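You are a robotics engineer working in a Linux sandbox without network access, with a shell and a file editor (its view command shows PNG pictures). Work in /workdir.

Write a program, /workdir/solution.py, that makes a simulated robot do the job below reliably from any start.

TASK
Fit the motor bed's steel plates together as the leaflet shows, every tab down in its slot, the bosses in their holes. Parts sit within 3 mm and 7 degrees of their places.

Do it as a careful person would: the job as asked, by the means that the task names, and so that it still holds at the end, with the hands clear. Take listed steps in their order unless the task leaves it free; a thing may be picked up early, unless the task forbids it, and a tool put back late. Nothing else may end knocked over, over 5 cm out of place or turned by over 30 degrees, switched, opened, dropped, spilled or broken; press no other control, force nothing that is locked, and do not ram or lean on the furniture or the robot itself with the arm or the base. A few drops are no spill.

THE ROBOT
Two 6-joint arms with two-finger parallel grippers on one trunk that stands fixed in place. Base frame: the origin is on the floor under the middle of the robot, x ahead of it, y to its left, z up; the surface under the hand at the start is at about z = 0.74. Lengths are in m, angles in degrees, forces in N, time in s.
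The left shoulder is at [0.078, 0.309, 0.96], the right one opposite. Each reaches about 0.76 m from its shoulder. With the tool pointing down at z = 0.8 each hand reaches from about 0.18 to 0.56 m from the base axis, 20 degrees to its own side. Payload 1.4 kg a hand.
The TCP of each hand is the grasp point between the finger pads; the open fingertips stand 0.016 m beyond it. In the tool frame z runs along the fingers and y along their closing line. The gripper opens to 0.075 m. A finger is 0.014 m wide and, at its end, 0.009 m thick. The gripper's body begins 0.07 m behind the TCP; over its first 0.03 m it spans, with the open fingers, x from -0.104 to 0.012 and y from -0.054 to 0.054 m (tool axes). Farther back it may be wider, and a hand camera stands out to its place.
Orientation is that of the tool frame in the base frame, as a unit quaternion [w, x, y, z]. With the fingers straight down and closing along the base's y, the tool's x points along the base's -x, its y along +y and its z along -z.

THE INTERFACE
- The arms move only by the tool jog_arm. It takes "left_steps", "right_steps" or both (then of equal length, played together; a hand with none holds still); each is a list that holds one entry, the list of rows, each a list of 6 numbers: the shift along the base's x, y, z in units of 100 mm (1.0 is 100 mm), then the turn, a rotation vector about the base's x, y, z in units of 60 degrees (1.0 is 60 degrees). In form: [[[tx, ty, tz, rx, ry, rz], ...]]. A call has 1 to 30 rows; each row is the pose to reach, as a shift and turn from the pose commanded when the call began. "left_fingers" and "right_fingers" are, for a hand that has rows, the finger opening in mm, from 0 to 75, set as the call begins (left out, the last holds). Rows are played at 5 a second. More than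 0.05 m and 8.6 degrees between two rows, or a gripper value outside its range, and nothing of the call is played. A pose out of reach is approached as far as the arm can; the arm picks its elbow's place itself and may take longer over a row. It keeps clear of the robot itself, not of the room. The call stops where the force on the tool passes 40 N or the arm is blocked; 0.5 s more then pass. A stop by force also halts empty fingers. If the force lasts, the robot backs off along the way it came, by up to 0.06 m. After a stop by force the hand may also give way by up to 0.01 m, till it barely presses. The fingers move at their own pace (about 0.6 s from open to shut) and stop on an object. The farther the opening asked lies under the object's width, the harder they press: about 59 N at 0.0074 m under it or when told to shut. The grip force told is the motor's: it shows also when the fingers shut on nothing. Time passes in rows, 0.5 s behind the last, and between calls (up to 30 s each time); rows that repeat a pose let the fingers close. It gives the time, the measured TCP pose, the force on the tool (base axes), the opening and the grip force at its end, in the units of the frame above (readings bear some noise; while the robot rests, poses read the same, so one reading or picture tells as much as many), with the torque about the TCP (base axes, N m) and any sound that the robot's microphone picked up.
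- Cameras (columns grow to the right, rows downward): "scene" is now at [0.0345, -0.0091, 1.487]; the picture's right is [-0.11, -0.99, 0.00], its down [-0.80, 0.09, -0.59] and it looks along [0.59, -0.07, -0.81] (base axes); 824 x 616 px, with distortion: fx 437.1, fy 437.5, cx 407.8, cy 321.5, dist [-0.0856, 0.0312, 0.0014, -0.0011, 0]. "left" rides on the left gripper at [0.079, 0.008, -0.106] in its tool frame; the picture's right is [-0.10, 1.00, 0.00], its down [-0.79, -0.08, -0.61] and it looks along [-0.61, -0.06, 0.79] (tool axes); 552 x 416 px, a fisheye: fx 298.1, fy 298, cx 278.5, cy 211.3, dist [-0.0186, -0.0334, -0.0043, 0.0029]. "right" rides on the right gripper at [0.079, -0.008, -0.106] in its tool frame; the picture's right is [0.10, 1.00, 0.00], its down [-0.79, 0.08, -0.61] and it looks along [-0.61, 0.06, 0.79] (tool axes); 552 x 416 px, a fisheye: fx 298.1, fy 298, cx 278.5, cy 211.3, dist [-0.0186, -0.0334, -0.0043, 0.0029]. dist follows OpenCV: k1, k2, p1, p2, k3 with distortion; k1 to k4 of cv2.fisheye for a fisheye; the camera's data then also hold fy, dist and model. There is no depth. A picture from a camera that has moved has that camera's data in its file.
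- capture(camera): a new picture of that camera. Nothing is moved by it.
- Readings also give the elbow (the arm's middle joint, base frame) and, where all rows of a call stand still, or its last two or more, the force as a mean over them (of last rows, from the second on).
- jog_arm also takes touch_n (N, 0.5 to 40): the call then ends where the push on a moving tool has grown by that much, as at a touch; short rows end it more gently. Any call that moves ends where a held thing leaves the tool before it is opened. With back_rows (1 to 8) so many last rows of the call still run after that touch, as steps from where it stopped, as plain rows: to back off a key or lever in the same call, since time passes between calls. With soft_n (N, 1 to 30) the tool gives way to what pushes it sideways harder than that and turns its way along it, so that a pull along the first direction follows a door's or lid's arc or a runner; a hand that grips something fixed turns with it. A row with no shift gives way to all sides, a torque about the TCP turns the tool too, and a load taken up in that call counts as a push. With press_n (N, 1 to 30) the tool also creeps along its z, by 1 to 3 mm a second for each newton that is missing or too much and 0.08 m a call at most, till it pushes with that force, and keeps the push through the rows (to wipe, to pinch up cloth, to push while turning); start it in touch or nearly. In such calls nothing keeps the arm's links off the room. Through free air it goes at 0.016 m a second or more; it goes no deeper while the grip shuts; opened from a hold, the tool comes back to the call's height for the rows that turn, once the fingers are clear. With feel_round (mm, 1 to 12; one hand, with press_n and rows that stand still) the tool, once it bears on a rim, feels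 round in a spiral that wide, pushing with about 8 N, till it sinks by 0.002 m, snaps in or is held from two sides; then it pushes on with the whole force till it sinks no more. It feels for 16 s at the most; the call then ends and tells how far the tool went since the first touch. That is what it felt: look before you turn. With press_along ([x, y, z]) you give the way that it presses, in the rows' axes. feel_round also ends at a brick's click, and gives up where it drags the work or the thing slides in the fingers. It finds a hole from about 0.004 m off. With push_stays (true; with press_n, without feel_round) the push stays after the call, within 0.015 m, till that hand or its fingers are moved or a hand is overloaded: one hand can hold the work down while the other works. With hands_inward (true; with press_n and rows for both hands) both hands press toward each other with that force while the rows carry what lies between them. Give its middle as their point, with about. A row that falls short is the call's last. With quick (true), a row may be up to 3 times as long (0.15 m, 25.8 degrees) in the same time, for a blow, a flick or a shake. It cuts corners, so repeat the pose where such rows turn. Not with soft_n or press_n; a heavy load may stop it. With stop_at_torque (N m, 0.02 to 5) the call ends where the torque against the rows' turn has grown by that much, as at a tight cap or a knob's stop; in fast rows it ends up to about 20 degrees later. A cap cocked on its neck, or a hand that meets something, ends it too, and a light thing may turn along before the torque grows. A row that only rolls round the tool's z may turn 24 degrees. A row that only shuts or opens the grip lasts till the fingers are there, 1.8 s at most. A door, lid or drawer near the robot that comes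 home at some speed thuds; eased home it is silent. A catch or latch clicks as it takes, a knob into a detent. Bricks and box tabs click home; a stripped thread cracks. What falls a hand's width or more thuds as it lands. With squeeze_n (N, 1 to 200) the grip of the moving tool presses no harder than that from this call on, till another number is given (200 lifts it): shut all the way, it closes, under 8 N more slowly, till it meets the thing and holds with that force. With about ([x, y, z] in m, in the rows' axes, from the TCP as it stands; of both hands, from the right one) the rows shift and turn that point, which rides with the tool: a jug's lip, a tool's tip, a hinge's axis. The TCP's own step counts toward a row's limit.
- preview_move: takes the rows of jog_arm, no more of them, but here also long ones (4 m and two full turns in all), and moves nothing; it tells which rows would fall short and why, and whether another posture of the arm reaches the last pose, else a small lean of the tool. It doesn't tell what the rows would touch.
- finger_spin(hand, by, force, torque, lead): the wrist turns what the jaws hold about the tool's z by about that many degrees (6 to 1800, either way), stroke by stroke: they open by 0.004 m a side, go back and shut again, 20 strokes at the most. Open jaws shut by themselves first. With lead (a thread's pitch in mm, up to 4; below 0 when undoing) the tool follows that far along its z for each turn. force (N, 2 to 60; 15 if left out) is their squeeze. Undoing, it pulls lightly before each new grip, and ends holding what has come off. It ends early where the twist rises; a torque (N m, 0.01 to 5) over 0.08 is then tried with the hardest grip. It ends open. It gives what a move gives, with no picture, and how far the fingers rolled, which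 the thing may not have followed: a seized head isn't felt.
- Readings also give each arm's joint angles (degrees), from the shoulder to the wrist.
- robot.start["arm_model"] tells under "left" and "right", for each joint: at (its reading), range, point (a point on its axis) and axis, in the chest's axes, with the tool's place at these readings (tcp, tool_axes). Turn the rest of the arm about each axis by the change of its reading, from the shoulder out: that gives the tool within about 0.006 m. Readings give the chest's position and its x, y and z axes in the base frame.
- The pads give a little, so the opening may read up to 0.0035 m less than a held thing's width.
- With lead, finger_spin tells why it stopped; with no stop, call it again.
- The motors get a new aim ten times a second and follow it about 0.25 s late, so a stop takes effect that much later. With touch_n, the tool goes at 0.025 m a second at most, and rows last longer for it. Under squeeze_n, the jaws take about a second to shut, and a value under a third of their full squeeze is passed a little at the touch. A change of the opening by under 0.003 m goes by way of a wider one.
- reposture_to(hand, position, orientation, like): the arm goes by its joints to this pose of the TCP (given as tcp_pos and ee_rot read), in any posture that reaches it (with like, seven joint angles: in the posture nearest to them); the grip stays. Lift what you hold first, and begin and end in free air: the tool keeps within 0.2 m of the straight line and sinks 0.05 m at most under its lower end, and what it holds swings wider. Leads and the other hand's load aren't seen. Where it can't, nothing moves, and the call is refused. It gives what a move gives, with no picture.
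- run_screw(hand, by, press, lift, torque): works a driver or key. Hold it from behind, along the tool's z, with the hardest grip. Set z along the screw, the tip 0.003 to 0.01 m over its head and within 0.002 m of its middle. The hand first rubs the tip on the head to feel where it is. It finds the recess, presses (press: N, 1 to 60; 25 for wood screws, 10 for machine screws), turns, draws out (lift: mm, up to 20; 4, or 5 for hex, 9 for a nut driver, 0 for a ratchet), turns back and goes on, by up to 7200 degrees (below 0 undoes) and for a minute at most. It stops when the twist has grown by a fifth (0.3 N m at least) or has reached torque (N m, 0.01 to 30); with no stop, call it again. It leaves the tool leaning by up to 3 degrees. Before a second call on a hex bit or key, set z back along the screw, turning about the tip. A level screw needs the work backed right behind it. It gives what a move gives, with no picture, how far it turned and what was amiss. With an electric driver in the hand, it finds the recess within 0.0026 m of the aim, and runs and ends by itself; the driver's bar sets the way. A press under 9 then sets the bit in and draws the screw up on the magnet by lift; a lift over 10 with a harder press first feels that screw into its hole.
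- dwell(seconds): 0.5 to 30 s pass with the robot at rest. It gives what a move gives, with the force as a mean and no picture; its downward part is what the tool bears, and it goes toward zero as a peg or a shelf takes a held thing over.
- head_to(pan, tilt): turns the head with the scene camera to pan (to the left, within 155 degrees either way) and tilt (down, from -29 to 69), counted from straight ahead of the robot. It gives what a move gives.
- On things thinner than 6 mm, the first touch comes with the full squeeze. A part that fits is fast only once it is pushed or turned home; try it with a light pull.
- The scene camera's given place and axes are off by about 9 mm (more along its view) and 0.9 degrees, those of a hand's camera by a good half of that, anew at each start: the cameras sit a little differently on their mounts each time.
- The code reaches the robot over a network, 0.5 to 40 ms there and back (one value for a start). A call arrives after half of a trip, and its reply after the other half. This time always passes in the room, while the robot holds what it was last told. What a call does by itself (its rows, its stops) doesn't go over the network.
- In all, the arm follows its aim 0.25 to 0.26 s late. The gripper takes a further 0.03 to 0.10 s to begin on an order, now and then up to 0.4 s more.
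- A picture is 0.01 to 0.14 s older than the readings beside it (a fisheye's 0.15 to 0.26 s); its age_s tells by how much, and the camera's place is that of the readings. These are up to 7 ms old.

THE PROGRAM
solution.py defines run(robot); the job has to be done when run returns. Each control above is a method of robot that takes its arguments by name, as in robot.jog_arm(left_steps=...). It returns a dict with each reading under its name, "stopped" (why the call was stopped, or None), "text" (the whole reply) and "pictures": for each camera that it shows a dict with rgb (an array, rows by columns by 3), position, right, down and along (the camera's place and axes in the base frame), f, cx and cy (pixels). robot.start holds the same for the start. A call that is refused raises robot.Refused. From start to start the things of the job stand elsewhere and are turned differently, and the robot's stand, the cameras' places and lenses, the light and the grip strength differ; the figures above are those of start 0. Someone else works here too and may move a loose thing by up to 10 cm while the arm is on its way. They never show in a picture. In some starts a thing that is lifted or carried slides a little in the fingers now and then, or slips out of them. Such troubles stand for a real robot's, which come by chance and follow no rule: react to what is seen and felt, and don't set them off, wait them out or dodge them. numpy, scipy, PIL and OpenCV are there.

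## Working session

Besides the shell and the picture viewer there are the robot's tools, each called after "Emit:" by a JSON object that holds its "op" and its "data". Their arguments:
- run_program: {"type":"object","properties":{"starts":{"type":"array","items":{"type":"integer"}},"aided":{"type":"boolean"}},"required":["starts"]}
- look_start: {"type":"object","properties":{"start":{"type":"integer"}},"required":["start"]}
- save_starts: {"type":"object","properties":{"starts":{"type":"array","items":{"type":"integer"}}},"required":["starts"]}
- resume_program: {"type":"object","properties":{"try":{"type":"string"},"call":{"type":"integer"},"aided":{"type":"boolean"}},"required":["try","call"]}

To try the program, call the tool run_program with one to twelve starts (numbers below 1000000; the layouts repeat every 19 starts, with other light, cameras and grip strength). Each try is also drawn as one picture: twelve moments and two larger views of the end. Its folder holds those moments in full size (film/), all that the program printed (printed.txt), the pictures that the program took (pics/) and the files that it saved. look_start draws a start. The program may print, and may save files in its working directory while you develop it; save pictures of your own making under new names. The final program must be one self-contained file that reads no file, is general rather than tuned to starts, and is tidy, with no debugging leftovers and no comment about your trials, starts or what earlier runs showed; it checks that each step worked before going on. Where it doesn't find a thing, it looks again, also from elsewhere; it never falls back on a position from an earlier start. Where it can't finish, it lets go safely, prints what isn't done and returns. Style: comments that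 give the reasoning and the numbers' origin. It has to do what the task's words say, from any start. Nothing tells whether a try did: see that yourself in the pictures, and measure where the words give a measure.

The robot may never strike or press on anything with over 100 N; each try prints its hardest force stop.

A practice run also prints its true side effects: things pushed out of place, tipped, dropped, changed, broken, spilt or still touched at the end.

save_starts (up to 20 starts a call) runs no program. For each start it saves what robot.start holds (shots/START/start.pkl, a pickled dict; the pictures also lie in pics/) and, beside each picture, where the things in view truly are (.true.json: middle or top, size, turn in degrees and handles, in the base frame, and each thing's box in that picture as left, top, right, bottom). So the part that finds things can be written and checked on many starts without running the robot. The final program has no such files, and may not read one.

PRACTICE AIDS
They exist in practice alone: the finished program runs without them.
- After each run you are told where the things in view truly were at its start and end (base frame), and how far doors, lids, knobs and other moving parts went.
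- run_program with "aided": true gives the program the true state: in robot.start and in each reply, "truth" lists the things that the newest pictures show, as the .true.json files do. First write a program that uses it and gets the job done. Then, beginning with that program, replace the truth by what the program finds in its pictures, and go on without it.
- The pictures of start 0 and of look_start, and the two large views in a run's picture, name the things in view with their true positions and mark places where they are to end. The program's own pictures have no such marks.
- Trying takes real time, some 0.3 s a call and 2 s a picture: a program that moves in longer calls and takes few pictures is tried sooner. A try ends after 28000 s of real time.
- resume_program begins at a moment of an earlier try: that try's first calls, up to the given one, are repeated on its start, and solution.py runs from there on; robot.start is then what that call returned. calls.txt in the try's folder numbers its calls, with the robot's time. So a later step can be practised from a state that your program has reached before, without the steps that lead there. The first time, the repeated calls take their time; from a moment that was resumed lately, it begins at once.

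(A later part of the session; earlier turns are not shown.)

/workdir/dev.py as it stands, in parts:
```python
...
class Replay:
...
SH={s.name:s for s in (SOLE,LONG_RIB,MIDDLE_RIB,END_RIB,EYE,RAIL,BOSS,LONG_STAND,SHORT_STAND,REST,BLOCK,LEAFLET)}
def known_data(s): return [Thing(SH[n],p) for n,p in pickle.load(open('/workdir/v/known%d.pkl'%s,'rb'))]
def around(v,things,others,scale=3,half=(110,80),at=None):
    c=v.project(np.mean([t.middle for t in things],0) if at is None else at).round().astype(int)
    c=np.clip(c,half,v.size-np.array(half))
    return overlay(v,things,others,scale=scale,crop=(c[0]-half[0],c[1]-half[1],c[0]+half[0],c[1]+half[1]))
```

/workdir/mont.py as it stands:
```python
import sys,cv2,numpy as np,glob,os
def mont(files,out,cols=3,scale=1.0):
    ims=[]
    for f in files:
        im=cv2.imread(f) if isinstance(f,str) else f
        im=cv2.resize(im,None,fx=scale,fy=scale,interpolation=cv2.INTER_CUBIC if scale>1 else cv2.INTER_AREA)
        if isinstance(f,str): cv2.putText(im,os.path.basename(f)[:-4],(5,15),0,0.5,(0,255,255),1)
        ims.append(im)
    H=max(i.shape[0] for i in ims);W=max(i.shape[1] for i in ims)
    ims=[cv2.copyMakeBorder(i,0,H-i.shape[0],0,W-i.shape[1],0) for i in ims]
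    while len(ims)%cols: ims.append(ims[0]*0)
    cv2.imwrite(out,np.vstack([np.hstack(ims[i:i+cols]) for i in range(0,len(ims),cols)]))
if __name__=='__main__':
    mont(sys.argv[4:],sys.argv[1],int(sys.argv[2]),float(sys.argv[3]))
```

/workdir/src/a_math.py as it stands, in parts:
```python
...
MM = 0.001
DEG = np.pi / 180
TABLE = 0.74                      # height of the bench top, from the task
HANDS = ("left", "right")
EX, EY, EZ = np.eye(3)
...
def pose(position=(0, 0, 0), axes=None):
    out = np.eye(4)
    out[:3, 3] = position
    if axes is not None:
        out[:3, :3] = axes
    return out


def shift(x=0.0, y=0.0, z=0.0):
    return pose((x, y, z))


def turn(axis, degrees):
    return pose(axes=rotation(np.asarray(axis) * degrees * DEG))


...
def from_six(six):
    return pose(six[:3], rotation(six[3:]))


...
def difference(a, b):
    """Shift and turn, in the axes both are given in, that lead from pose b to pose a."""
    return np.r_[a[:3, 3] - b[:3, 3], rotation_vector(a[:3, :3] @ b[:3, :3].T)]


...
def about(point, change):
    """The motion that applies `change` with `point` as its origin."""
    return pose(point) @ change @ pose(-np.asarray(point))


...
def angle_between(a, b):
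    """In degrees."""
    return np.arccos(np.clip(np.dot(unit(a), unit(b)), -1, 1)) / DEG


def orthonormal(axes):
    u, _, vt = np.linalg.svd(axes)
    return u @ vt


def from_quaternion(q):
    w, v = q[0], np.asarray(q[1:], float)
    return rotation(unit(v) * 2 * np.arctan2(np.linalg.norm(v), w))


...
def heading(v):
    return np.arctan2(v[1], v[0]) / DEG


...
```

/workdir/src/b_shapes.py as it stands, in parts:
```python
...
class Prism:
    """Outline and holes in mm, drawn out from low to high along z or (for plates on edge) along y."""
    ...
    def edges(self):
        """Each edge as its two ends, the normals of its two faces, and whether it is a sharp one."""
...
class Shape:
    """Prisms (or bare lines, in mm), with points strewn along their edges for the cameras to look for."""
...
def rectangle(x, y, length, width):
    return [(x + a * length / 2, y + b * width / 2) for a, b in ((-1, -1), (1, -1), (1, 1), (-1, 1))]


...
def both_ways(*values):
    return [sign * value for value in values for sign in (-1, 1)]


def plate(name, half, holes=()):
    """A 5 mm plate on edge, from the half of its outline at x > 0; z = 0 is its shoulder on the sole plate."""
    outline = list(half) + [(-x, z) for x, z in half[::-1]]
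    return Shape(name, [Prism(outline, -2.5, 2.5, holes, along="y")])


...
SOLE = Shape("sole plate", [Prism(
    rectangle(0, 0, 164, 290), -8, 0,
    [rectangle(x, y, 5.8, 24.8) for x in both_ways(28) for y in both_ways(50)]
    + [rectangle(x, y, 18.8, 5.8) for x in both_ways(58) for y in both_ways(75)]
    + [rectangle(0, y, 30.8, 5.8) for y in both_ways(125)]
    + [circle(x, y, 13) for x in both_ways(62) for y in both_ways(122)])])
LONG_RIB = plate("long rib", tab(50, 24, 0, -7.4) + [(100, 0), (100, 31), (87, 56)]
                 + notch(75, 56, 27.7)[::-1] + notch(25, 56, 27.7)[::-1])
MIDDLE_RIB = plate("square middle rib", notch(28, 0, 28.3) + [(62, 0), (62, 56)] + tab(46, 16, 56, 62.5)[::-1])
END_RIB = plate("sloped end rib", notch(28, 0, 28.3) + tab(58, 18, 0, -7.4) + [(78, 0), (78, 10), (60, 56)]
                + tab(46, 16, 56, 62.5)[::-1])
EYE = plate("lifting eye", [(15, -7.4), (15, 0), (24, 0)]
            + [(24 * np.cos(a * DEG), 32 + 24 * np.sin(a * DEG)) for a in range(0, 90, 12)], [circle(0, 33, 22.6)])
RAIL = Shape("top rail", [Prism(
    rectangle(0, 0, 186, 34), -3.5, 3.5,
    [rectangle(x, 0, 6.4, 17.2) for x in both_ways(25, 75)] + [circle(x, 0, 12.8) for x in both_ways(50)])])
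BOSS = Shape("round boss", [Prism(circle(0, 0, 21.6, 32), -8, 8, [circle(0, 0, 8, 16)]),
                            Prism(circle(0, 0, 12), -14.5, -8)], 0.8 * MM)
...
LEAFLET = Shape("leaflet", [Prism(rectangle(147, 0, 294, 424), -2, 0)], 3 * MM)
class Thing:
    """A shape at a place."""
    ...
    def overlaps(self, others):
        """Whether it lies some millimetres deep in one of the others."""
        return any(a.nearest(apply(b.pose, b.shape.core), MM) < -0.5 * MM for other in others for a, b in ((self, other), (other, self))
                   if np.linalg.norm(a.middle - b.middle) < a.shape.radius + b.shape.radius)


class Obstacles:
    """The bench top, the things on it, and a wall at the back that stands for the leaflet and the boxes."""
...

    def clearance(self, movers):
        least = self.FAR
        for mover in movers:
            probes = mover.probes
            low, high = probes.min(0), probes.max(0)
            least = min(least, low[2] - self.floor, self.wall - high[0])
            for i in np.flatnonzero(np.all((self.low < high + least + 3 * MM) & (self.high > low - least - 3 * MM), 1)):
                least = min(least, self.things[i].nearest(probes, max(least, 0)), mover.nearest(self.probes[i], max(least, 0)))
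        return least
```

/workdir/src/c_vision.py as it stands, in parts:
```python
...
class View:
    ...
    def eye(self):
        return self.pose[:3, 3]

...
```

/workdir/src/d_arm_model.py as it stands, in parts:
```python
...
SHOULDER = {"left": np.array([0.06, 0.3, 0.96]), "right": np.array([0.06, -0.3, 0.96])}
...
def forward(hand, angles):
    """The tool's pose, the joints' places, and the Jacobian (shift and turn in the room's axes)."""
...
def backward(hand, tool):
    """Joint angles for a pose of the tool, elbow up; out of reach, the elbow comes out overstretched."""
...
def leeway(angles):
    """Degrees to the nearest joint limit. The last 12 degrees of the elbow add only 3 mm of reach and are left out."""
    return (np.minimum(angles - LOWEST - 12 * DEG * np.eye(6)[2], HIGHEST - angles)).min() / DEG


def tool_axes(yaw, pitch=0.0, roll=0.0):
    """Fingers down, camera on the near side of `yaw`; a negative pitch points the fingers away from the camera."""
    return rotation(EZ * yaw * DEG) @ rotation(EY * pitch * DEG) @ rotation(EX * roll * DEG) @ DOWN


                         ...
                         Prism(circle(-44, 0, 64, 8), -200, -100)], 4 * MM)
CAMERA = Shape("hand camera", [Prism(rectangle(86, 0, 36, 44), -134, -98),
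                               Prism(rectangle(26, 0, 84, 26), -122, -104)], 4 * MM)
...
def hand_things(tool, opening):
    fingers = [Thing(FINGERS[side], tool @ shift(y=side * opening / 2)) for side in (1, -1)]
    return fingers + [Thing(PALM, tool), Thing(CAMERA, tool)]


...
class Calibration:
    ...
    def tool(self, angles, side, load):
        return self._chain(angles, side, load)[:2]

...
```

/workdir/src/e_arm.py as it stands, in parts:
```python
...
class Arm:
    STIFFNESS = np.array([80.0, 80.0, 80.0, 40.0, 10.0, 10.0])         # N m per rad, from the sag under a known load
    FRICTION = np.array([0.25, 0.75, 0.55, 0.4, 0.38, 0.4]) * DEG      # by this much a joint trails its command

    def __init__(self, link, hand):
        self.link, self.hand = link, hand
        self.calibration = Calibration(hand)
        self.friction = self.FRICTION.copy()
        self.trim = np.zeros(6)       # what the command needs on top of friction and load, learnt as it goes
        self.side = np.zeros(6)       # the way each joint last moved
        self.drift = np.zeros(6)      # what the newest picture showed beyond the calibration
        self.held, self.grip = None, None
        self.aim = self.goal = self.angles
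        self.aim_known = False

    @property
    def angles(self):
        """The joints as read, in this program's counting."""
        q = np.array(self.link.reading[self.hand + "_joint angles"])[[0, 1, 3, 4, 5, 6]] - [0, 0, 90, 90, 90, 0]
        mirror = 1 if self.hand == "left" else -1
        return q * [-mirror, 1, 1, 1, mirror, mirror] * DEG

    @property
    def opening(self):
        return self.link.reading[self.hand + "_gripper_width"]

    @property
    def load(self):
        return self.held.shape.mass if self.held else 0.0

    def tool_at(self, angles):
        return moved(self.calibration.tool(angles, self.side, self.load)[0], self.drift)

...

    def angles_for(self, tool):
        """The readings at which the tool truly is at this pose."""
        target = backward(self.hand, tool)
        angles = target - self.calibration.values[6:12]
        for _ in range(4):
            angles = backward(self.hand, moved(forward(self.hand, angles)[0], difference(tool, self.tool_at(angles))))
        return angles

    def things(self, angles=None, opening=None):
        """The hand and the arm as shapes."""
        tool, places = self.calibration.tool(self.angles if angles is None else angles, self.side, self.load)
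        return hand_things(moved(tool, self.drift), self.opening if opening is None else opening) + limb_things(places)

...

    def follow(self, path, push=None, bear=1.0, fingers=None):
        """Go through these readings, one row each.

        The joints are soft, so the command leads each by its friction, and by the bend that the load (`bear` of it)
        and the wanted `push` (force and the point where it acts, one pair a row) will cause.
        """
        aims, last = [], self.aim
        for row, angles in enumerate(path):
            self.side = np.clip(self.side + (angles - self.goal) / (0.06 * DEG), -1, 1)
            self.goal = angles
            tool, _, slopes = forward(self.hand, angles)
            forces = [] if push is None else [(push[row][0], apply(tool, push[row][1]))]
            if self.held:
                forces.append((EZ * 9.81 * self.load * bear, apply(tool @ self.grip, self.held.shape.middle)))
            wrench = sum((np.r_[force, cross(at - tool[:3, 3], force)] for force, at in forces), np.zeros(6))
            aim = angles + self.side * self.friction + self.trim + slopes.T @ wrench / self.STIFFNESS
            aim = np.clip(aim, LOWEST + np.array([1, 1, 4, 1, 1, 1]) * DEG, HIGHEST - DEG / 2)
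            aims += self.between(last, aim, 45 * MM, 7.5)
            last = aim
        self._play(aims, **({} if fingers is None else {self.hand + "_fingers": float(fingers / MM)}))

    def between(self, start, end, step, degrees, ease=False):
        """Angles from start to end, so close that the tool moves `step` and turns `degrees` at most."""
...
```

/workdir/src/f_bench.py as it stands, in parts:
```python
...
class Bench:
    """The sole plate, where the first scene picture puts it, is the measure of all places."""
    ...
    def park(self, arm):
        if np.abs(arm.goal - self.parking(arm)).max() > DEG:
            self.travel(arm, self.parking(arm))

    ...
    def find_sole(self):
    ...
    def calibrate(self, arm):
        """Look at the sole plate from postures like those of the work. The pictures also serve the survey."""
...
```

```bash
cd /workdir && python3 - <<'EOF'
s=open('src/d_arm_model.py').read()
s=s.replace('''CAMERA = Shape("hand camera", [Prism(rectangle(86, 0, 36, 44), -134, -98),''','''CAMERA = Shape("hand camera", [Prism([(62, -112), (88, -94), (107, -122), (80, -142)], -22, 22, along="y"),''')
open('src/d_arm_model.py','w').write(s)
s=open('src/e_arm.py').read()
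old=s[s.index("    @property\n    def angles(self):"):s.index("    @property\n    def opening")]
new='''    @property
    def angles(self):
        """The joints as read, in this program's counting. They are told to 0.1 degrees only, the TCP's place more finely."""
        reading, mirror = self.link.reading, 1 if self.hand == "left" else -1
        q = np.array(reading[self.hand + "_joint angles"])[[0, 1, 3, 4, 5, 6]] - [0, 0, 90, 90, 90, 0]
        axes = forward(self.hand, q * [-mirror, 1, 1, 1, mirror, mirror] * DEG)[0][:3, :3]
        return backward(self.hand, pose(reading[self.hand + "_tcp_pos"],
                                        orthonormal(axes + 2 * from_quaternion(reading[self.hand + "_ee_rot"]))))

'''
s=s.replace(old,new)
s=s.replace("np.array([80.0, 80.0, 80.0, 40.0, 10.0, 10.0])","np.array([80.0, 80.0, 80.0, 12.0, 10.0, 10.0])")
old=s[s.index("    def follow("):s.index("            tool, _, slopes = forward(self.hand, angles)\n            forces")]
new='''    def follow(self, path, push=None, bear=1.0, fingers=None, shake=None):
        """Go through these readings, one row each.

        The joints are soft, so the command leads each by its friction, and by the bend that the load (`bear` of it)
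        and the wanted `push` (force and the point where it acts, one pair a row) will cause. With `shake` (one number
        a row, in units of the friction) the command goes to and fro instead, so that the joints cannot stick.
        """
        aims, last = [], self.aim
        for row, angles in enumerate(path):
            self.side = np.clip(self.side + (angles - self.goal) / (0.06 * DEG), -1, 1) * (shake is None)
            lead = self.side * self.friction if shake is None else (-1) ** row * shake[row] * self.FRICTION * [1, 1, -1, 1, 1, 1]
            self.goal = angles
'''
s=s.replace(old,new).replace("aim = angles + self.side * self.friction + self.trim","aim = angles + lead + self.trim")
s+='''
    def steady(self, tool, within, size=2.2):
        """Come to rest at this pose in free air. A shake that dies away leaves each joint within about 0.06 degrees."""
        goal = self.angles_for(tool)
        self.follow(self.between(self.goal, goal, 8 * MM, 2.5))
        for _ in range(4):
            self.side = np.zeros(6)
            goal = self.angles_for(tool)
            self.follow([goal] * 18, shake=np.r_[np.linspace(size, 0.8, 16), 0, 0])
            self.trim = self.trim + 0.7 * np.clip(goal - self.angles, -DEG, DEG)
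            miss = difference(self.tool, tool)
            if np.linalg.norm(miss[:3]) + 0.05 * np.linalg.norm(miss[3:]) < within:
                break
'''
open('src/e_arm.py','w').write(s)
EOF
cat > src/h_plan.py <<'EOF'


# --------------------------------------------------------------------------------------
# Choosing a hand and a grip that serve both where a part lies and where it is to go.
# --------------------------------------------------------------------------------------

PLATES = (LONG_RIB, MIDDLE_RIB, END_RIB, EYE)
ABOVE = 55 * MM                   # picks and places begin and end this far straight above
HALF_TURNS = [np.eye(4), turn(EZ, 180)]


class Grip:
    """The tool's pose in a part's frame, the part's width between the pads, and how little such a grip is liked."""

    def __init__(self, tool, width, cost):
        self.tool, self.width, self.cost = tool, width, cost


def tips_at(x, z, pitch, roll=0.0):
    """The tool's pose with the middle of the pads' ends over x and their lowest corner at z (mm)."""
    axes = tool_axes(0, pitch, roll)
    corners = np.array([(-7, 0, 16), (7, 0, 16), (-15, 0, 5)]) @ axes.T
    return pose((np.array([x, 0, z - corners[:, 2].min()]) - [1, 1, 0] * (axes @ [0, 0, 10])) * MM, axes)


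def grips_for(shape):
    """Grips with the pads flat on the part, which leave it free to go into its place."""
    if shape in PLATES:           # over its middle, so that its weight does not twist it out of the pads
        return [Grip(tips_at(x, 33 if shape is EYE else 28, pitch), 5 * MM, (x / 20) ** 2 + (pitch / 50) ** 2)
                for pitch in range(-60, 31, 10) for x in ([0] if shape is EYE else [0] + both_ways(8, 16, 50))]
    if shape is RAIL:             # the tips end level with its underside, which is to lie on the ribs
        return [Grip(tips_at(x, -3, pitch), 34 * MM, (x / 15) ** 2 + (pitch / 35) ** 2)
                for pitch in range(-50, 31, 10) for x in [0] + both_ways(10)]
    return [Grip(tips_at(0, z, pitch), 21.6 * MM, (pitch / 45) ** 2 + (z + 5.5) / 3)
            for pitch in (0, -15, -30, -40, -50, -56, -62, 20, 40, 50) for z in (-5.5, -1)]


def symmetries(shape):
    return [turn(EZ, yaw) for yaw in range(0, 360, 15)] if shape is BOSS else HALF_TURNS


def tidy_pose(thing):
    """Of the poses that look the same, the one that the grips are made for."""
    if thing.shape is RAIL and thing.pose[2, 2] < 0:
        thing.pose = thing.pose @ turn(EX, 180)
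    if thing.shape is BOSS:       # with its y level
        thing.pose = thing.pose @ turn(EZ, heading(thing.pose[2, :2]))


def awkwardness(bench, arm, tool, opening, obstacles, rise=ABOVE):
    """How near the arm comes to its limits and to other things at this pose and above it; infinite if too near."""
    if leeway(backward(arm.hand, tool)) < -25:
        return np.inf
    # The tips may just touch what the part lies on.
    postures = [arm.angles_for(shift(z=z) @ tool) for z in (2.5 * MM, rise / 2, rise)]
    room = min(map(leeway, postures))
    if room < 2:
        return np.inf
    gap = min(obstacles.clearance(arm.things(angles, opening)) for angles in postures)
    if gap < 1.5 * MM:
        return np.inf
    return (max(0, 25 - room) / 12) ** 2 + (max(0, 10 - gap / MM) / 5) ** 2


class Plan:
    """The arm takes the part, posed as `start`, by the grip and sets it down at `goal`."""

    def __init__(self, cost, arm, grip, start, goal, spare):
        self.cost, self.arm, self.grip, self.start, self.goal, self.spare = cost, arm, grip, start, goal, spare


def plan_move(bench, thing, goals, grips=None, rise=ABOVE, extra=()):
    """The best plan to bring the part to one of the poses (or, given none, only to lift it); None if there is none."""
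    tidy_pose(thing)
    obstacles = Obstacles([t for t in bench.things if t is not thing] + list(extra), bench.wall)
    if obstacles.clearance([Thing(thing.shape, shift(z=8 * MM) @ thing.pose)]) < -1.5 * MM:
        return None               # something lies on it
    best, turns = None, symmetries(thing.shape)
    lying = thing.shape is BOSS and abs(thing.pose[2, 2]) < 0.7
    starts = [thing.pose @ s for s in (HALF_TURNS if lying or grips else turns)]
    for grip in sorted(grips or grips_for(thing.shape), key=lambda g: g.cost):
        for arm, spare in itertools.product(bench.arms.values(), (16 * MM, 8 * MM)):
            cost, ends = grip.cost + (spare < 10 * MM), []
            for poses, opening, height in ((starts, grip.width + spare, ABOVE),
                                           ([goal @ s for goal in goals for s in turns], grip.width + 10 * MM, rise)):
                if best is not None and cost >= best.cost or np.isinf(cost):
                    break
                # Few of a boss's many turns can be worth the closer check.
                poses = sorted(poses, key=lambda p: -leeway(backward(arm.hand, p @ grip.tool)))[:8]
                rated = [(awkwardness(bench, arm, p @ grip.tool, opening, obstacles, height), p) for p in poses]
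                more, end = min(rated, key=lambda entry: entry[0], default=(0, None))
                cost, ends = cost + more, ends + [end]
            if len(ends) == 2 and cost < (best.cost if best else np.inf):
                best = Plan(cost, arm, grip, *ends, spare)
    return best


def places(sole):
    """The leaflet's steps 2 to 7: each part's shape and its pose, from the slots in the sole plate."""
    def at(shape, x, y, z=0.0, yaw=0.0):
        return Thing(shape, sole.pose @ shift(x * MM, y * MM, z * MM) @ turn(EZ, yaw))
    far = np.sign(sole.pose[0, 0])    # the far ones come first, so that the arms need not reach over the near ones
    return ([at(LONG_RIB, x * far, 0, yaw=90) for x in (28, -28)]
            + [at(MIDDLE_RIB, 0, y * far) for y in both_ways(25)]
            + [at(END_RIB, 0, y * far) for y in both_ways(75)]
            + [at(EYE, 0, y * far) for y in both_ways(125)]
            + [at(RAIL, x * far, 0, 59.5, 90) for x in (46, -46)]
            + [at(BOSS, x * far, y, 71) for x in (46, -46) for y in both_ways(50)])
EOF
cat >> dev.py <<'EOF'
def fake_bench(s):
    class R: start=pickle.load(open('/workdir/shots/%d/start.pkl'%s,'rb'))
    K=[Thing(SH[n],p) for n,p in pickle.load(open('/workdir/v/all%d.pkl'%s,'rb'))]
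    rr=Replay('/workdir/runs/01%d_start%d'%(s>9,s)); b=Bench(rr)
    for arm in b.arms.values(): b.park(arm)
    b.find_sole()
    for h in HANDS: b.calibrate(b.arms[h])
    b.sole=K[0]; b.loose=[t for t in K if t.shape in PLATES+(RAIL,BOSS)]; b.fixtures=[t for t in K[1:] if t not in b.loose]; b.floor=TABLE; b.wall=[t for t in K if t.shape is LEAFLET][0].pose[0,3]+0.04
    return b
EOF
cat > t22.py <<'EOF'
exec(open('dev.py').read())
for s in map(int,sys.argv[1:]):
    b=fake_bench(s); t0=time.time(); out=[]; P=places(b.sole); small=[t for t in b.loose if t.shape in (RAIL,BOSS)]
    lift={id(t):plan_move(b,t,[]) for t in small}
    on=[t for t in small if Obstacles([Thing(SOLE,shift(z=.008)@b.sole.pose)]).clearance([t])<3*MM]
    def d(p): return '--' if p is None else '%s%d:%.0f'%(p.arm.hand[0],-round(np.arctan2(p.grip.tool[0,2],-p.grip.tool[2,2])/DEG),p.cost)
    out.append('ON '+' '.join(t.shape.name[-4]+d(lift[id(t)]) for t in on)+' |'); b.loose=[t for t in b.loose if t not in on]
    for g in P:
        C=[(plan_move(b,t,[g.pose],rise=.08 if g.shape in(MIDDLE_RIB,END_RIB) else ABOVE),t) for t in b.loose if t.shape is g.shape]
        if C:
            p,t=min(C,key=lambda c:c[0].cost if c[0] else 1e9); b.loose.remove(t); out.append(g.shape.name[-4 if g.shape in (RAIL,BOSS) else 1].upper()+d(p)+('' if p or g.shape in PLATES else '(%s,%.2f,t%.0f)'%(d(lift[id(t)]),min(np.linalg.norm((t.middle-SHOULDER[h])[:2]) for h in HANDS),angle_between(t.pose[:3,2],EZ))))
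        b.fitted.append(g)
    print(s,*out,'%.0fs'%(time.time()-t0),flush=True)
EOF
(python3 t22.py 0 1 2 3 4 5 6 7 8 9 > v/o1.txt 2>&1 &  python3 t22.py 10 11 12 13 14 15 16 17 18 > v/o2.txt 2>&1; wait); cat v/o1.txt v/o2.txt
```

```text
0 ON rl0:2 r-- bl0:0 br-15:0 br0:0 bl40:3 | Or-10:0 Or0:0 Ql-20:0 Ql-20:0 Ll-30:1 Ll-20:0 Ir0:0 Ir-30:0 13s
1 ON rr0:2 br0:0 br0:0 bl-15:0 br-40:1 | Or-10:0 Or-10:0 Ql-20:0 Ql-20:0 Ll-30:1 Ll-20:0 Ir0:0 Ir-30:0 R--(--,0.62,t1) 18s
2 ON rl-10:1 rr-10:2 br-40:2 b-- br-15:0 b-- | Or-30:0 Or-20:0 Ql-20:0 Ql-20:0 Ll-20:0 Ll-20:0 Ir-10:0 Ir-60:2 38s
3 ON rl0:2 r-- bl0:0 br-15:0 br50:3 br0:0 | Or-10:0 Or0:0 Ql-20:0 Ql-20:0 Ll-20:0 Ll-20:0 Ir0:0 Ir-20:0 10s
4 ON rl-20:0 rl-10:2 br0:0 br20:0 br-15:0 bl-30:0 | Or-20:0 Or-10:0 Ql-20:0 Ql-20:0 Ll-20:0 Ll-20:0 Ir-10:0 Ir-40:1 11s
5 ON r-- rl0:3 b-- br-40:3 br-30:0 bl-40:1 | Or-40:1 Or-20:0 Ql-20:0 Ql-20:0 Ll-30:1 Ll-20:0 Ir-10:0 Ir-50:1 42s
6 ON rr0:2 rr-50:3 bl0:0 br-30:0 br-50:1 br-40:1 | Or-10:0 Or-10:0 Ql-20:0 Ql-20:0 Ll-30:1 Ll-20:0 Ir0:0 Ir-30:0 20s
7 ON r-- rr-30:2 br0:0 bl-30:0 b-- b-- | Or-40:1 Or-20:0 Ql-20:0 Ql-20:0 Ll-30:1 Ll-20:0 Ir-10:0 Ir-50:1 30s
8 ON rr0:2 bl0:0 bl0:0 br-30:0 bl-30:0 | Or-10:0 Or-10:0 Ql-20:0 Ql-20:0 Ll-20:0 Ll-20:0 Ir0:0 Ir-30:0 Rl-10:2 15s
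9 ON rr-30:1 r-- bl0:0 bl0:0 bl40:2 bl40:2 | Or-20:0 Or-10:0 Ql-20:0 Ql-20:0 Ll-20:0 Ll-20:0 Ir0:0 Ir-40:1 12s
10 ON rr0:2 rl-10:1 bl0:0 br0:0 br-30:0 bl40:2 | Or-10:0 Or0:0 Ql-20:0 Ql-20:0 Ll-20:0 Ll-20:0 Ir0:0 Ir-20:0 9s
11 ON rr10:2 r-- br0:0 br0:0 bl-56:3 br-40:1 | Or0:0 Or0:0 Ql-30:1 Ql-20:0 Ll-50:4 Ll-20:0 Ir0:0 Ir-10:0 30s
12 ON rl0:2 bl0:0 br0:0 bl50:3 br-15:0 | Or0:0 Or0:0 Ql-20:0 Ql-20:0 Ll-20:0 Ll-20:0 Ir0:0 Ir-10:0 Rl-20:2 15s
13 ON rr-10:2 r-- br0:0 br0:0 br0:0 br-56:5 | Or-10:0 Or-10:0 Ql-40:1 Ql-30:1 Ll-50:6 Ll-20:0 Ir0:0 Ir-30:0 38s
14 ON rr0:2 rl-20:1 br0:0 br-40:1 br-15:0 bl-30:0 | Or-10:0 Or-10:0 Ql-20:0 Ql-20:0 Ll-20:0 Ll-20:0 Ir0:0 Ir-50:1 14s
15 ON rl0:2 r-- bl0:0 bl-30:0 br-15:0 br-30:0 | Or0:0 Or0:0 Ql-20:0 Ql-20:0 Ll-20:0 Ll-20:0 Ir0:0 Ir-20:0 12s
16 ON r-- bl0:0 bl0:0 bl0:0 b-- | Or-30:0 Or-20:0 Ql-20:0 Ql-20:0 Ll-30:1 Ll-20:0 Ir-10:0 Ir-50:1 R--(r-50:4,0.66,t0) 26s
17 ON rl-10:3 rl-30:3 br-15:0 br-30:0 bl-50:2 br-62:6 | Or-30:0 Or-10:0 Ql-20:0 Ql-20:0 Ll-30:1 Ll-20:0 Ir-10:0 Ir-50:1 23s
18 ON r-- br0:0 br20:0 br0:0 br50:4 | Or-20:0 Or-10:0 Ql-20:0 Ql-20:0 Ll-40:1 Ll-20:0 Ir0:0 Ir-30:0 Rr-30:3 22s
```

```bash
cd /workdir && sed -i 's/Obstacles(\[Thing(SOLE,shift(z=.008)@b.sole.pose)\])/Obstacles([Thing(SOLE,shift(z=.008)@b.sole.pose)],floor=0)/' t22.py && sed -i 's/    for g in P:$/    for g in P:\n        if g.shape in PLATES: b.loose.remove([t for t in b.loose if t.shape is g.shape][0]); b.fitted.append(g); continue/' t22.py
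(python3 t22.py 0 1 2 3 4 5 6 7 8 9 > v/o1.txt 2>&1 &  python3 t22.py 10 11 12 13 14 15 16 17 18 > v/o2.txt 2>&1; wait); cat v/o1.txt v/o2.txt
```

```text
Still running in the background as job /tmp/bash_jobs.1000/eb7f2f32aa8a (pid 3608).
```

```bash
cd /workdir && cat v/o1.txt v/o2.txt
```

```text
0 ON rl0:2 bl0:0 bl40:3 | R--(--,0.71,t0) Br-15:1 Br20:2 40s
1 ON rr0:2 br0:0 | R--(--,0.62,t1) Br-15:1 Bl-15:1 Br-40:2 73s
2 ON rl-10:1 rr-10:2 | Br-30:1 Br-50:2 B--(--,0.73,t2) B--(--,0.73,t1) 126s
3 ON rl0:2 | R--(--,0.48,t37) Bl-15:1 Br-15:1 Br-15:1 Br40:5 58s
4 ON rl-20:0 rl-10:2 br0:0 | Br-15:1 Br-30:1 Bl-40:2 44s
5 ON rl0:3 | R--(--,0.68,t7) Br-30:1 Br-40:2 Bl-30:6 B--(--,0.70,t2) 106s
10 ON rr0:2 rl-10:1 bl0:0 | Br0:1 Br-30:1 Br40:3 40s
11 ON rr10:2 br0:0 | R--(--,0.67,t25) Br-15:1 Bl-40:2 Br-40:2 66s
12 ON rl0:2 bl0:0 | Rl-20:2 Br-15:1 Br-15:1 Bl50:4 31s
13 ON rr-10:2 br0:0 br0:0 br0:0 | R--(--,0.67,t1) Br-56:5 38s
14 ON rr0:2 rl-20:1 | Br-15:1 Bl-30:1 Br-15:1 Br-40:2 75s
15 ON rl0:2 bl0:0 | R--(--,0.54,t22) Br-15:1 Bl-30:1 Br-30:1 42s
16 ON bl0:0 bl0:0 | R--(r-50:4,0.66,t0) R--(--,0.72,t1) Br-30:1 B--(--,0.71,t2) 51s
17 ON rl-10:3 rl-30:3 br-15:0 | Br-30:1 Bl-50:3 Br-62:7 26s
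18 ON br0:0 | Rr-30:3 R--(--,0.60,t6) Br-15:1 Br-30:2 Br40:4 27s
```

```bash
cd /workdir && kill -- -$(cat /tmp/bash_jobs.1000/eb7f2f32aa8a/pid) 2>/dev/null; pkill -f t22.py; python3 - <<'EOF'
s=open('src/e_arm.py').read()
s=s.replace('''        target = backward(self.hand, tool)
        angles = target - self.calibration.values[6:12]
        for _ in range(4):
''','''        angles = self.rough_angles(tool)
        for _ in range(3):
''').replace('''    def angles_for(self, tool):''','''    def rough_angles(self, tool):
        """Good to half a degree, and quick."""
        values = self.calibration.values
        return backward(self.hand, about(SHOULDER[self.hand], from_six(-values[:6])) @ tool) - values[6:12]

    def angles_for(self, tool):''')
open('src/e_arm.py','w').write(s)
s=open('src/h_plan.py').read()
a=s.index("def awkwardness"); b=s.index("def places")
s=s[:a]+'''def askew_grips(rail):
    """For a rail that leans: the hand stays more upright than the rail, and the pads meet two of its long edges."""
    lean = np.arctan2(rail.pose[2, 1], rail.pose[2, 2]) / DEG
    grips = []
    for roll in both_ways(*[abs(lean) * share for share in (1, 0.7, 0.4) if abs(lean) * share > 4]):
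        sine, cosine = abs(np.sin(roll * DEG)), np.cos(roll * DEG)
        grips += [Grip(turn(EX, roll) @ tips_at(x, 3.5 * cosine - 17 * sine - 5, pitch), (34 * cosine + 7 * sine) * MM,
                       3 + abs(roll) / 15 + (x / 25) ** 2 + (pitch / 35) ** 2, roll)
                  for pitch in range(-40, 21, 20) for x in [0] + both_ways(25, 50)]
    return grips


def best_end(arm, poses, grip, opening, obstacles, rise, limit):
    """Of the part's poses, the one at which the arm stays farthest from its limits and from other things, and the cost."""
    rated = []
    for place in poses:
        tools = [shift(z=z) @ place @ grip.tool for z in (2.5 * MM, rise / 2, rise)]   # the tips may just touch below
        room = leeway(arm.rough_angles(tools[0]))
        if room > 2:
            room = min(room, leeway(arm.rough_angles(tools[2])))
        if room > 2:
            rated.append(((max(0, 25 - room) / 12) ** 2 - room / 1000, place, tools))
    best = None
    for cost, place, tools in sorted(rated, key=lambda entry: entry[0]):
        if cost > limit - 0.1:
            break
        gap = Obstacles.FAR
        for tool in tools:
            gap = min(gap, obstacles.clearance(hand_things(tool, opening), 10 * MM)) if gap > 1.5 * MM else gap
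        cost += (max(0, 10 - gap / MM) / 5) ** 2
        if gap > 1.5 * MM and cost < limit:
            limit, best = cost, place
    return (limit, best) if best is not None else (np.inf, None)


class Plan:
    """The arm takes the part, posed as `start`, with the fingers `spare` wider than it, and sets it down at `goal`."""

    def __init__(self, cost, arm, grip, start, spare, goal=None):
        self.cost, self.arm, self.grip, self.start, self.spare, self.goal = cost, arm, grip, start, spare, goal


def around(bench, thing):
    return Obstacles([other for other in bench.things if other is not thing], bench.wall)


def plan_picks(bench, thing, grips):
    """The ways to take hold of the part, best first."""
    tidy_pose(thing)
    obstacles, plans = around(bench, thing), []
    if any(Thing(thing.shape, shift(z=z * MM) @ thing.pose).overlaps(obstacles.things) for z in (5, 10, 15)):
        return []                 # something lies on it
    starts = [thing.pose @ s for s in (HALF_TURNS if lying(thing) else symmetries(thing.shape))]
    for grip, arm in itertools.product(sorted(grips, key=lambda grip: grip.cost), bench.arms.values()):
        worst = min([plan.cost for plan in plans], default=np.inf) + 8
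        for spare, more in ((16 * MM, 0), (8 * MM, 1.5)):
            cost, start = best_end(arm, starts, grip, grip.width + spare, obstacles, ABOVE, worst - grip.cost)
            if start is not None:
                plans.append(Plan(grip.cost + cost + more, arm, grip, start, spare))
                break
    return sorted(plans, key=lambda plan: plan.cost)


def plan_move(bench, thing, picks, goal, rise=ABOVE):
    """The best of the picks for bringing the part to this pose; None if none will do."""
    obstacles, best = around(bench, thing), None
    goals = [goal @ s for s in symmetries(thing.shape)]
    for pick in picks:
        limit = (best.cost if best else np.inf) - pick.cost
        cost, end = best_end(pick.arm, goals, pick.grip, pick.grip.width + 10 * MM, obstacles, rise, limit)
        if end is not None:
            best = Plan(pick.cost + cost, pick.arm, pick.grip, pick.start, pick.spare, end)
    return best


'''+s[b:]
s=s.replace('''    def __init__(self, tool, width, cost):
        self.tool, self.width, self.cost = tool, width, cost''','''    def __init__(self, tool, width, cost, roll=0.0):
        self.tool, self.width, self.cost, self.roll = tool, width, cost, roll''')
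s=s.replace('''def tidy_pose(''','''def lying(thing):
    return thing.shape is BOSS and abs(thing.pose[2, 2]) < 0.7


def tidy_pose(''')
s=s.replace("for pitch in range(-50, 31, 10) for x in [0] + both_ways(10)]","for pitch in range(-50, 31, 10) for x in [0] + both_ways(10, 25, 50)]").replace("(x / 15) ** 2 + (pitch / 35) ** 2)\n                for pitch in range(-50","(x / 20) ** 2 + (pitch / 35) ** 2)\n                for pitch in range(-50")
open('src/h_plan.py','w').write(s)
s=open('src/b_shapes.py').read()
s=s.replace('''    def clearance(self, movers):
        least = self.FAR
''','''    def clearance(self, movers, least=FAR):
''')
open('src/b_shapes.py','w').write(s)
EOF
sed -i 's/^def around(v,things/def crop_at(v,things/' dev.py
cat >> dev.py <<'EOF'
_fb=fake_bench
def fake_bench(s):
    f='/workdir/v/cal%d.pkl'%s
    if not os.path.exists(f):
        b=_fb(s); pickle.dump([(a.calibration.values,a.calibration.mount,a.goal) for a in b.arms.values()],open(f,'wb')); return b
    class R: start=pickle.load(open('/workdir/shots/%d/start.pkl'%s,'rb'))
    b=Bench(R); K=[Thing(SH[n],p) for n,p in pickle.load(open('/workdir/v/all%d.pkl'%s,'rb'))]
    for a,(v,m,g) in zip(b.arms.values(),pickle.load(open(f,'rb'))): a.calibration.values=v; a.calibration.mount=m; a.goal=g
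    b.sole=K[0]; b.loose=[t for t in K if t.shape in PLATES+(RAIL,BOSS)]; b.fixtures=[t for t in K[1:] if t not in b.loose]; b.floor=TABLE; b.wall=[t for t in K if t.shape is LEAFLET][0].pose[0,3]+0.04
    return b
EOF
cat > t22.py <<'EOF'
exec(open('dev.py').read())
for s in map(int,sys.argv[1:]):
    b=fake_bench(s); t0=time.time(); out=[]; P=places(b.sole); small=[t for t in b.loose if t.shape in (RAIL,BOSS)]
    def lift(t):
        tidy_pose(t); L=plan_picks(b,t,grips_for(t.shape)+(askew_grips(t) if t.shape is RAIL else [])); return L[0] if L else None
    on=[t for t in small if Obstacles([Thing(SOLE,shift(z=.008)@b.sole.pose)],floor=0).clearance([t])<3*MM]
    def d(p): return '--' if p is None else '%s%d%s:%.0f'%(p.arm.hand[0],-round(np.arctan2(p.grip.tool[0,2],-p.grip.tool[2,2])/DEG),'r%d'%p.grip.roll if p.grip.roll else '',p.cost)
    out.append('ON '+' '.join(t.shape.name[-4]+d(lift(t)) for t in on)+' |'); b.loose=[t for t in b.loose if t not in on]
    for g in P:
        if g.shape in PLATES: b.loose.remove([t for t in b.loose if t.shape is g.shape][0]); b.fitted.append(g); continue
        C=[t for t in b.loose if t.shape is g.shape]
        if C:
            t=C[0]; p=plan_move(b,t,plan_picks(b,t,grips_for(t.shape)),g.pose)
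            out.append(g.shape.name[-4].upper()+d(p)+('' if p else '(%s,%.2f,t%.0f)'%(d(lift(t)),min(np.linalg.norm((t.middle-SHOULDER[h])[:2]) for h in HANDS),angle_between(t.pose[:3,2],EZ)))); b.loose.remove(t)
        b.fitted.append(g)
    print(s,*out,'%.0fs'%(time.time()-t0),flush=True)
EOF
(timeout 550 python3 t22.py 0 1 2 3 4 5 6 7 8 9 > v/o1.txt 2>&1 & timeout 550 python3 t22.py 10 11 12 13 14 15 16 17 18 > v/o2.txt 2>&1; wait); cat v/o1.txt v/o2.txt
```

```text
0 ON rl0:2 br-15:0 bl40:2 | R--(--,0.71,t0) Br-15:1 Br-30:1 4s
1 ON rr0:2 br0:-0 | R--(--,0.62,t1) Br-15:1 Bl-15:1 Br-40:2 5s
2 ON rl-10:1 rr-10:2 | Br-40:2 B--(--,0.73,t2) Br-15:1 B--(--,0.73,t1) 4s
3 ON rl0:2 | R--(l-24r36:12,0.48,t37) Bl-15:1 Br-15:1 Br40:5 Br-15:1 7s
4 ON rl-20:0 rl-10:2 br0:-0 | Br-30:1 Br-30:1 Bl-40:2 8s
5 ON rl0:3 | R--(--,0.68,t7) B--(--,0.70,t2) Br-40:2 Br-30:1 Bl-30:6 6s
6 ON rr0:2 bl0:-0 | Rr-50:4 Br-30:1 Br-50:2 Br-40:2 5s
7 ON rr-30:2 bl-30:0 | R--(--,0.72,t1) Br-30:1 B--(--,0.76,t1) B--(--,0.48,t87) 3s
8 ON rr0:2 br0:-0 | Rl-10:2 Bl-15:1 Br-30:1 Bl-30:1 5s
9 ON rr-20:1 bl0:-0 bl0:-0 | R--(--,0.65,t0) Br40:3 Bl40:3 3s
10 ON rr0:2 rl-10:1 bl0:-0 | Br-15:1 Br-30:1 Br40:3 5s
11 ON rr10:2 br0:-0 | R--(--,0.67,t25) Br-15:1 Bl-40:2 Br-40:2 3s
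12 ON rr0:2 br0:-0 | Rl-20:2 Br-15:1 Bl50:4 Br-15:1 3s
13 ON rr-10:2 br0:-0 br0:-0 br0:-0 | R--(--,0.67,t1) Br-56:5 3s
14 ON rl0:2 rl-10:0 | Br-15:1 Br-40:2 Br-15:1 Bl-30:1 8s
15 ON rl0:2 br0:-0 | R--(r-21r21:7,0.54,t22) Bl-30:1 Br-15:1 Br-30:1 7s
16 ON bl0:-0 bl0:-0 | R--(--,0.66,t0) R--(--,0.72,t1) Br-30:1 B--(--,0.71,t2) 5s
17 ON rl-10:3 rl-30:3 br-15:0 | Br-30:1 Bl-50:3 Br-62:6 4s
18 ON br0:-0 | Rr-30:3 R--(--,0.60,t6) Br-15:1 Br-30:1 Br40:4 6s
```

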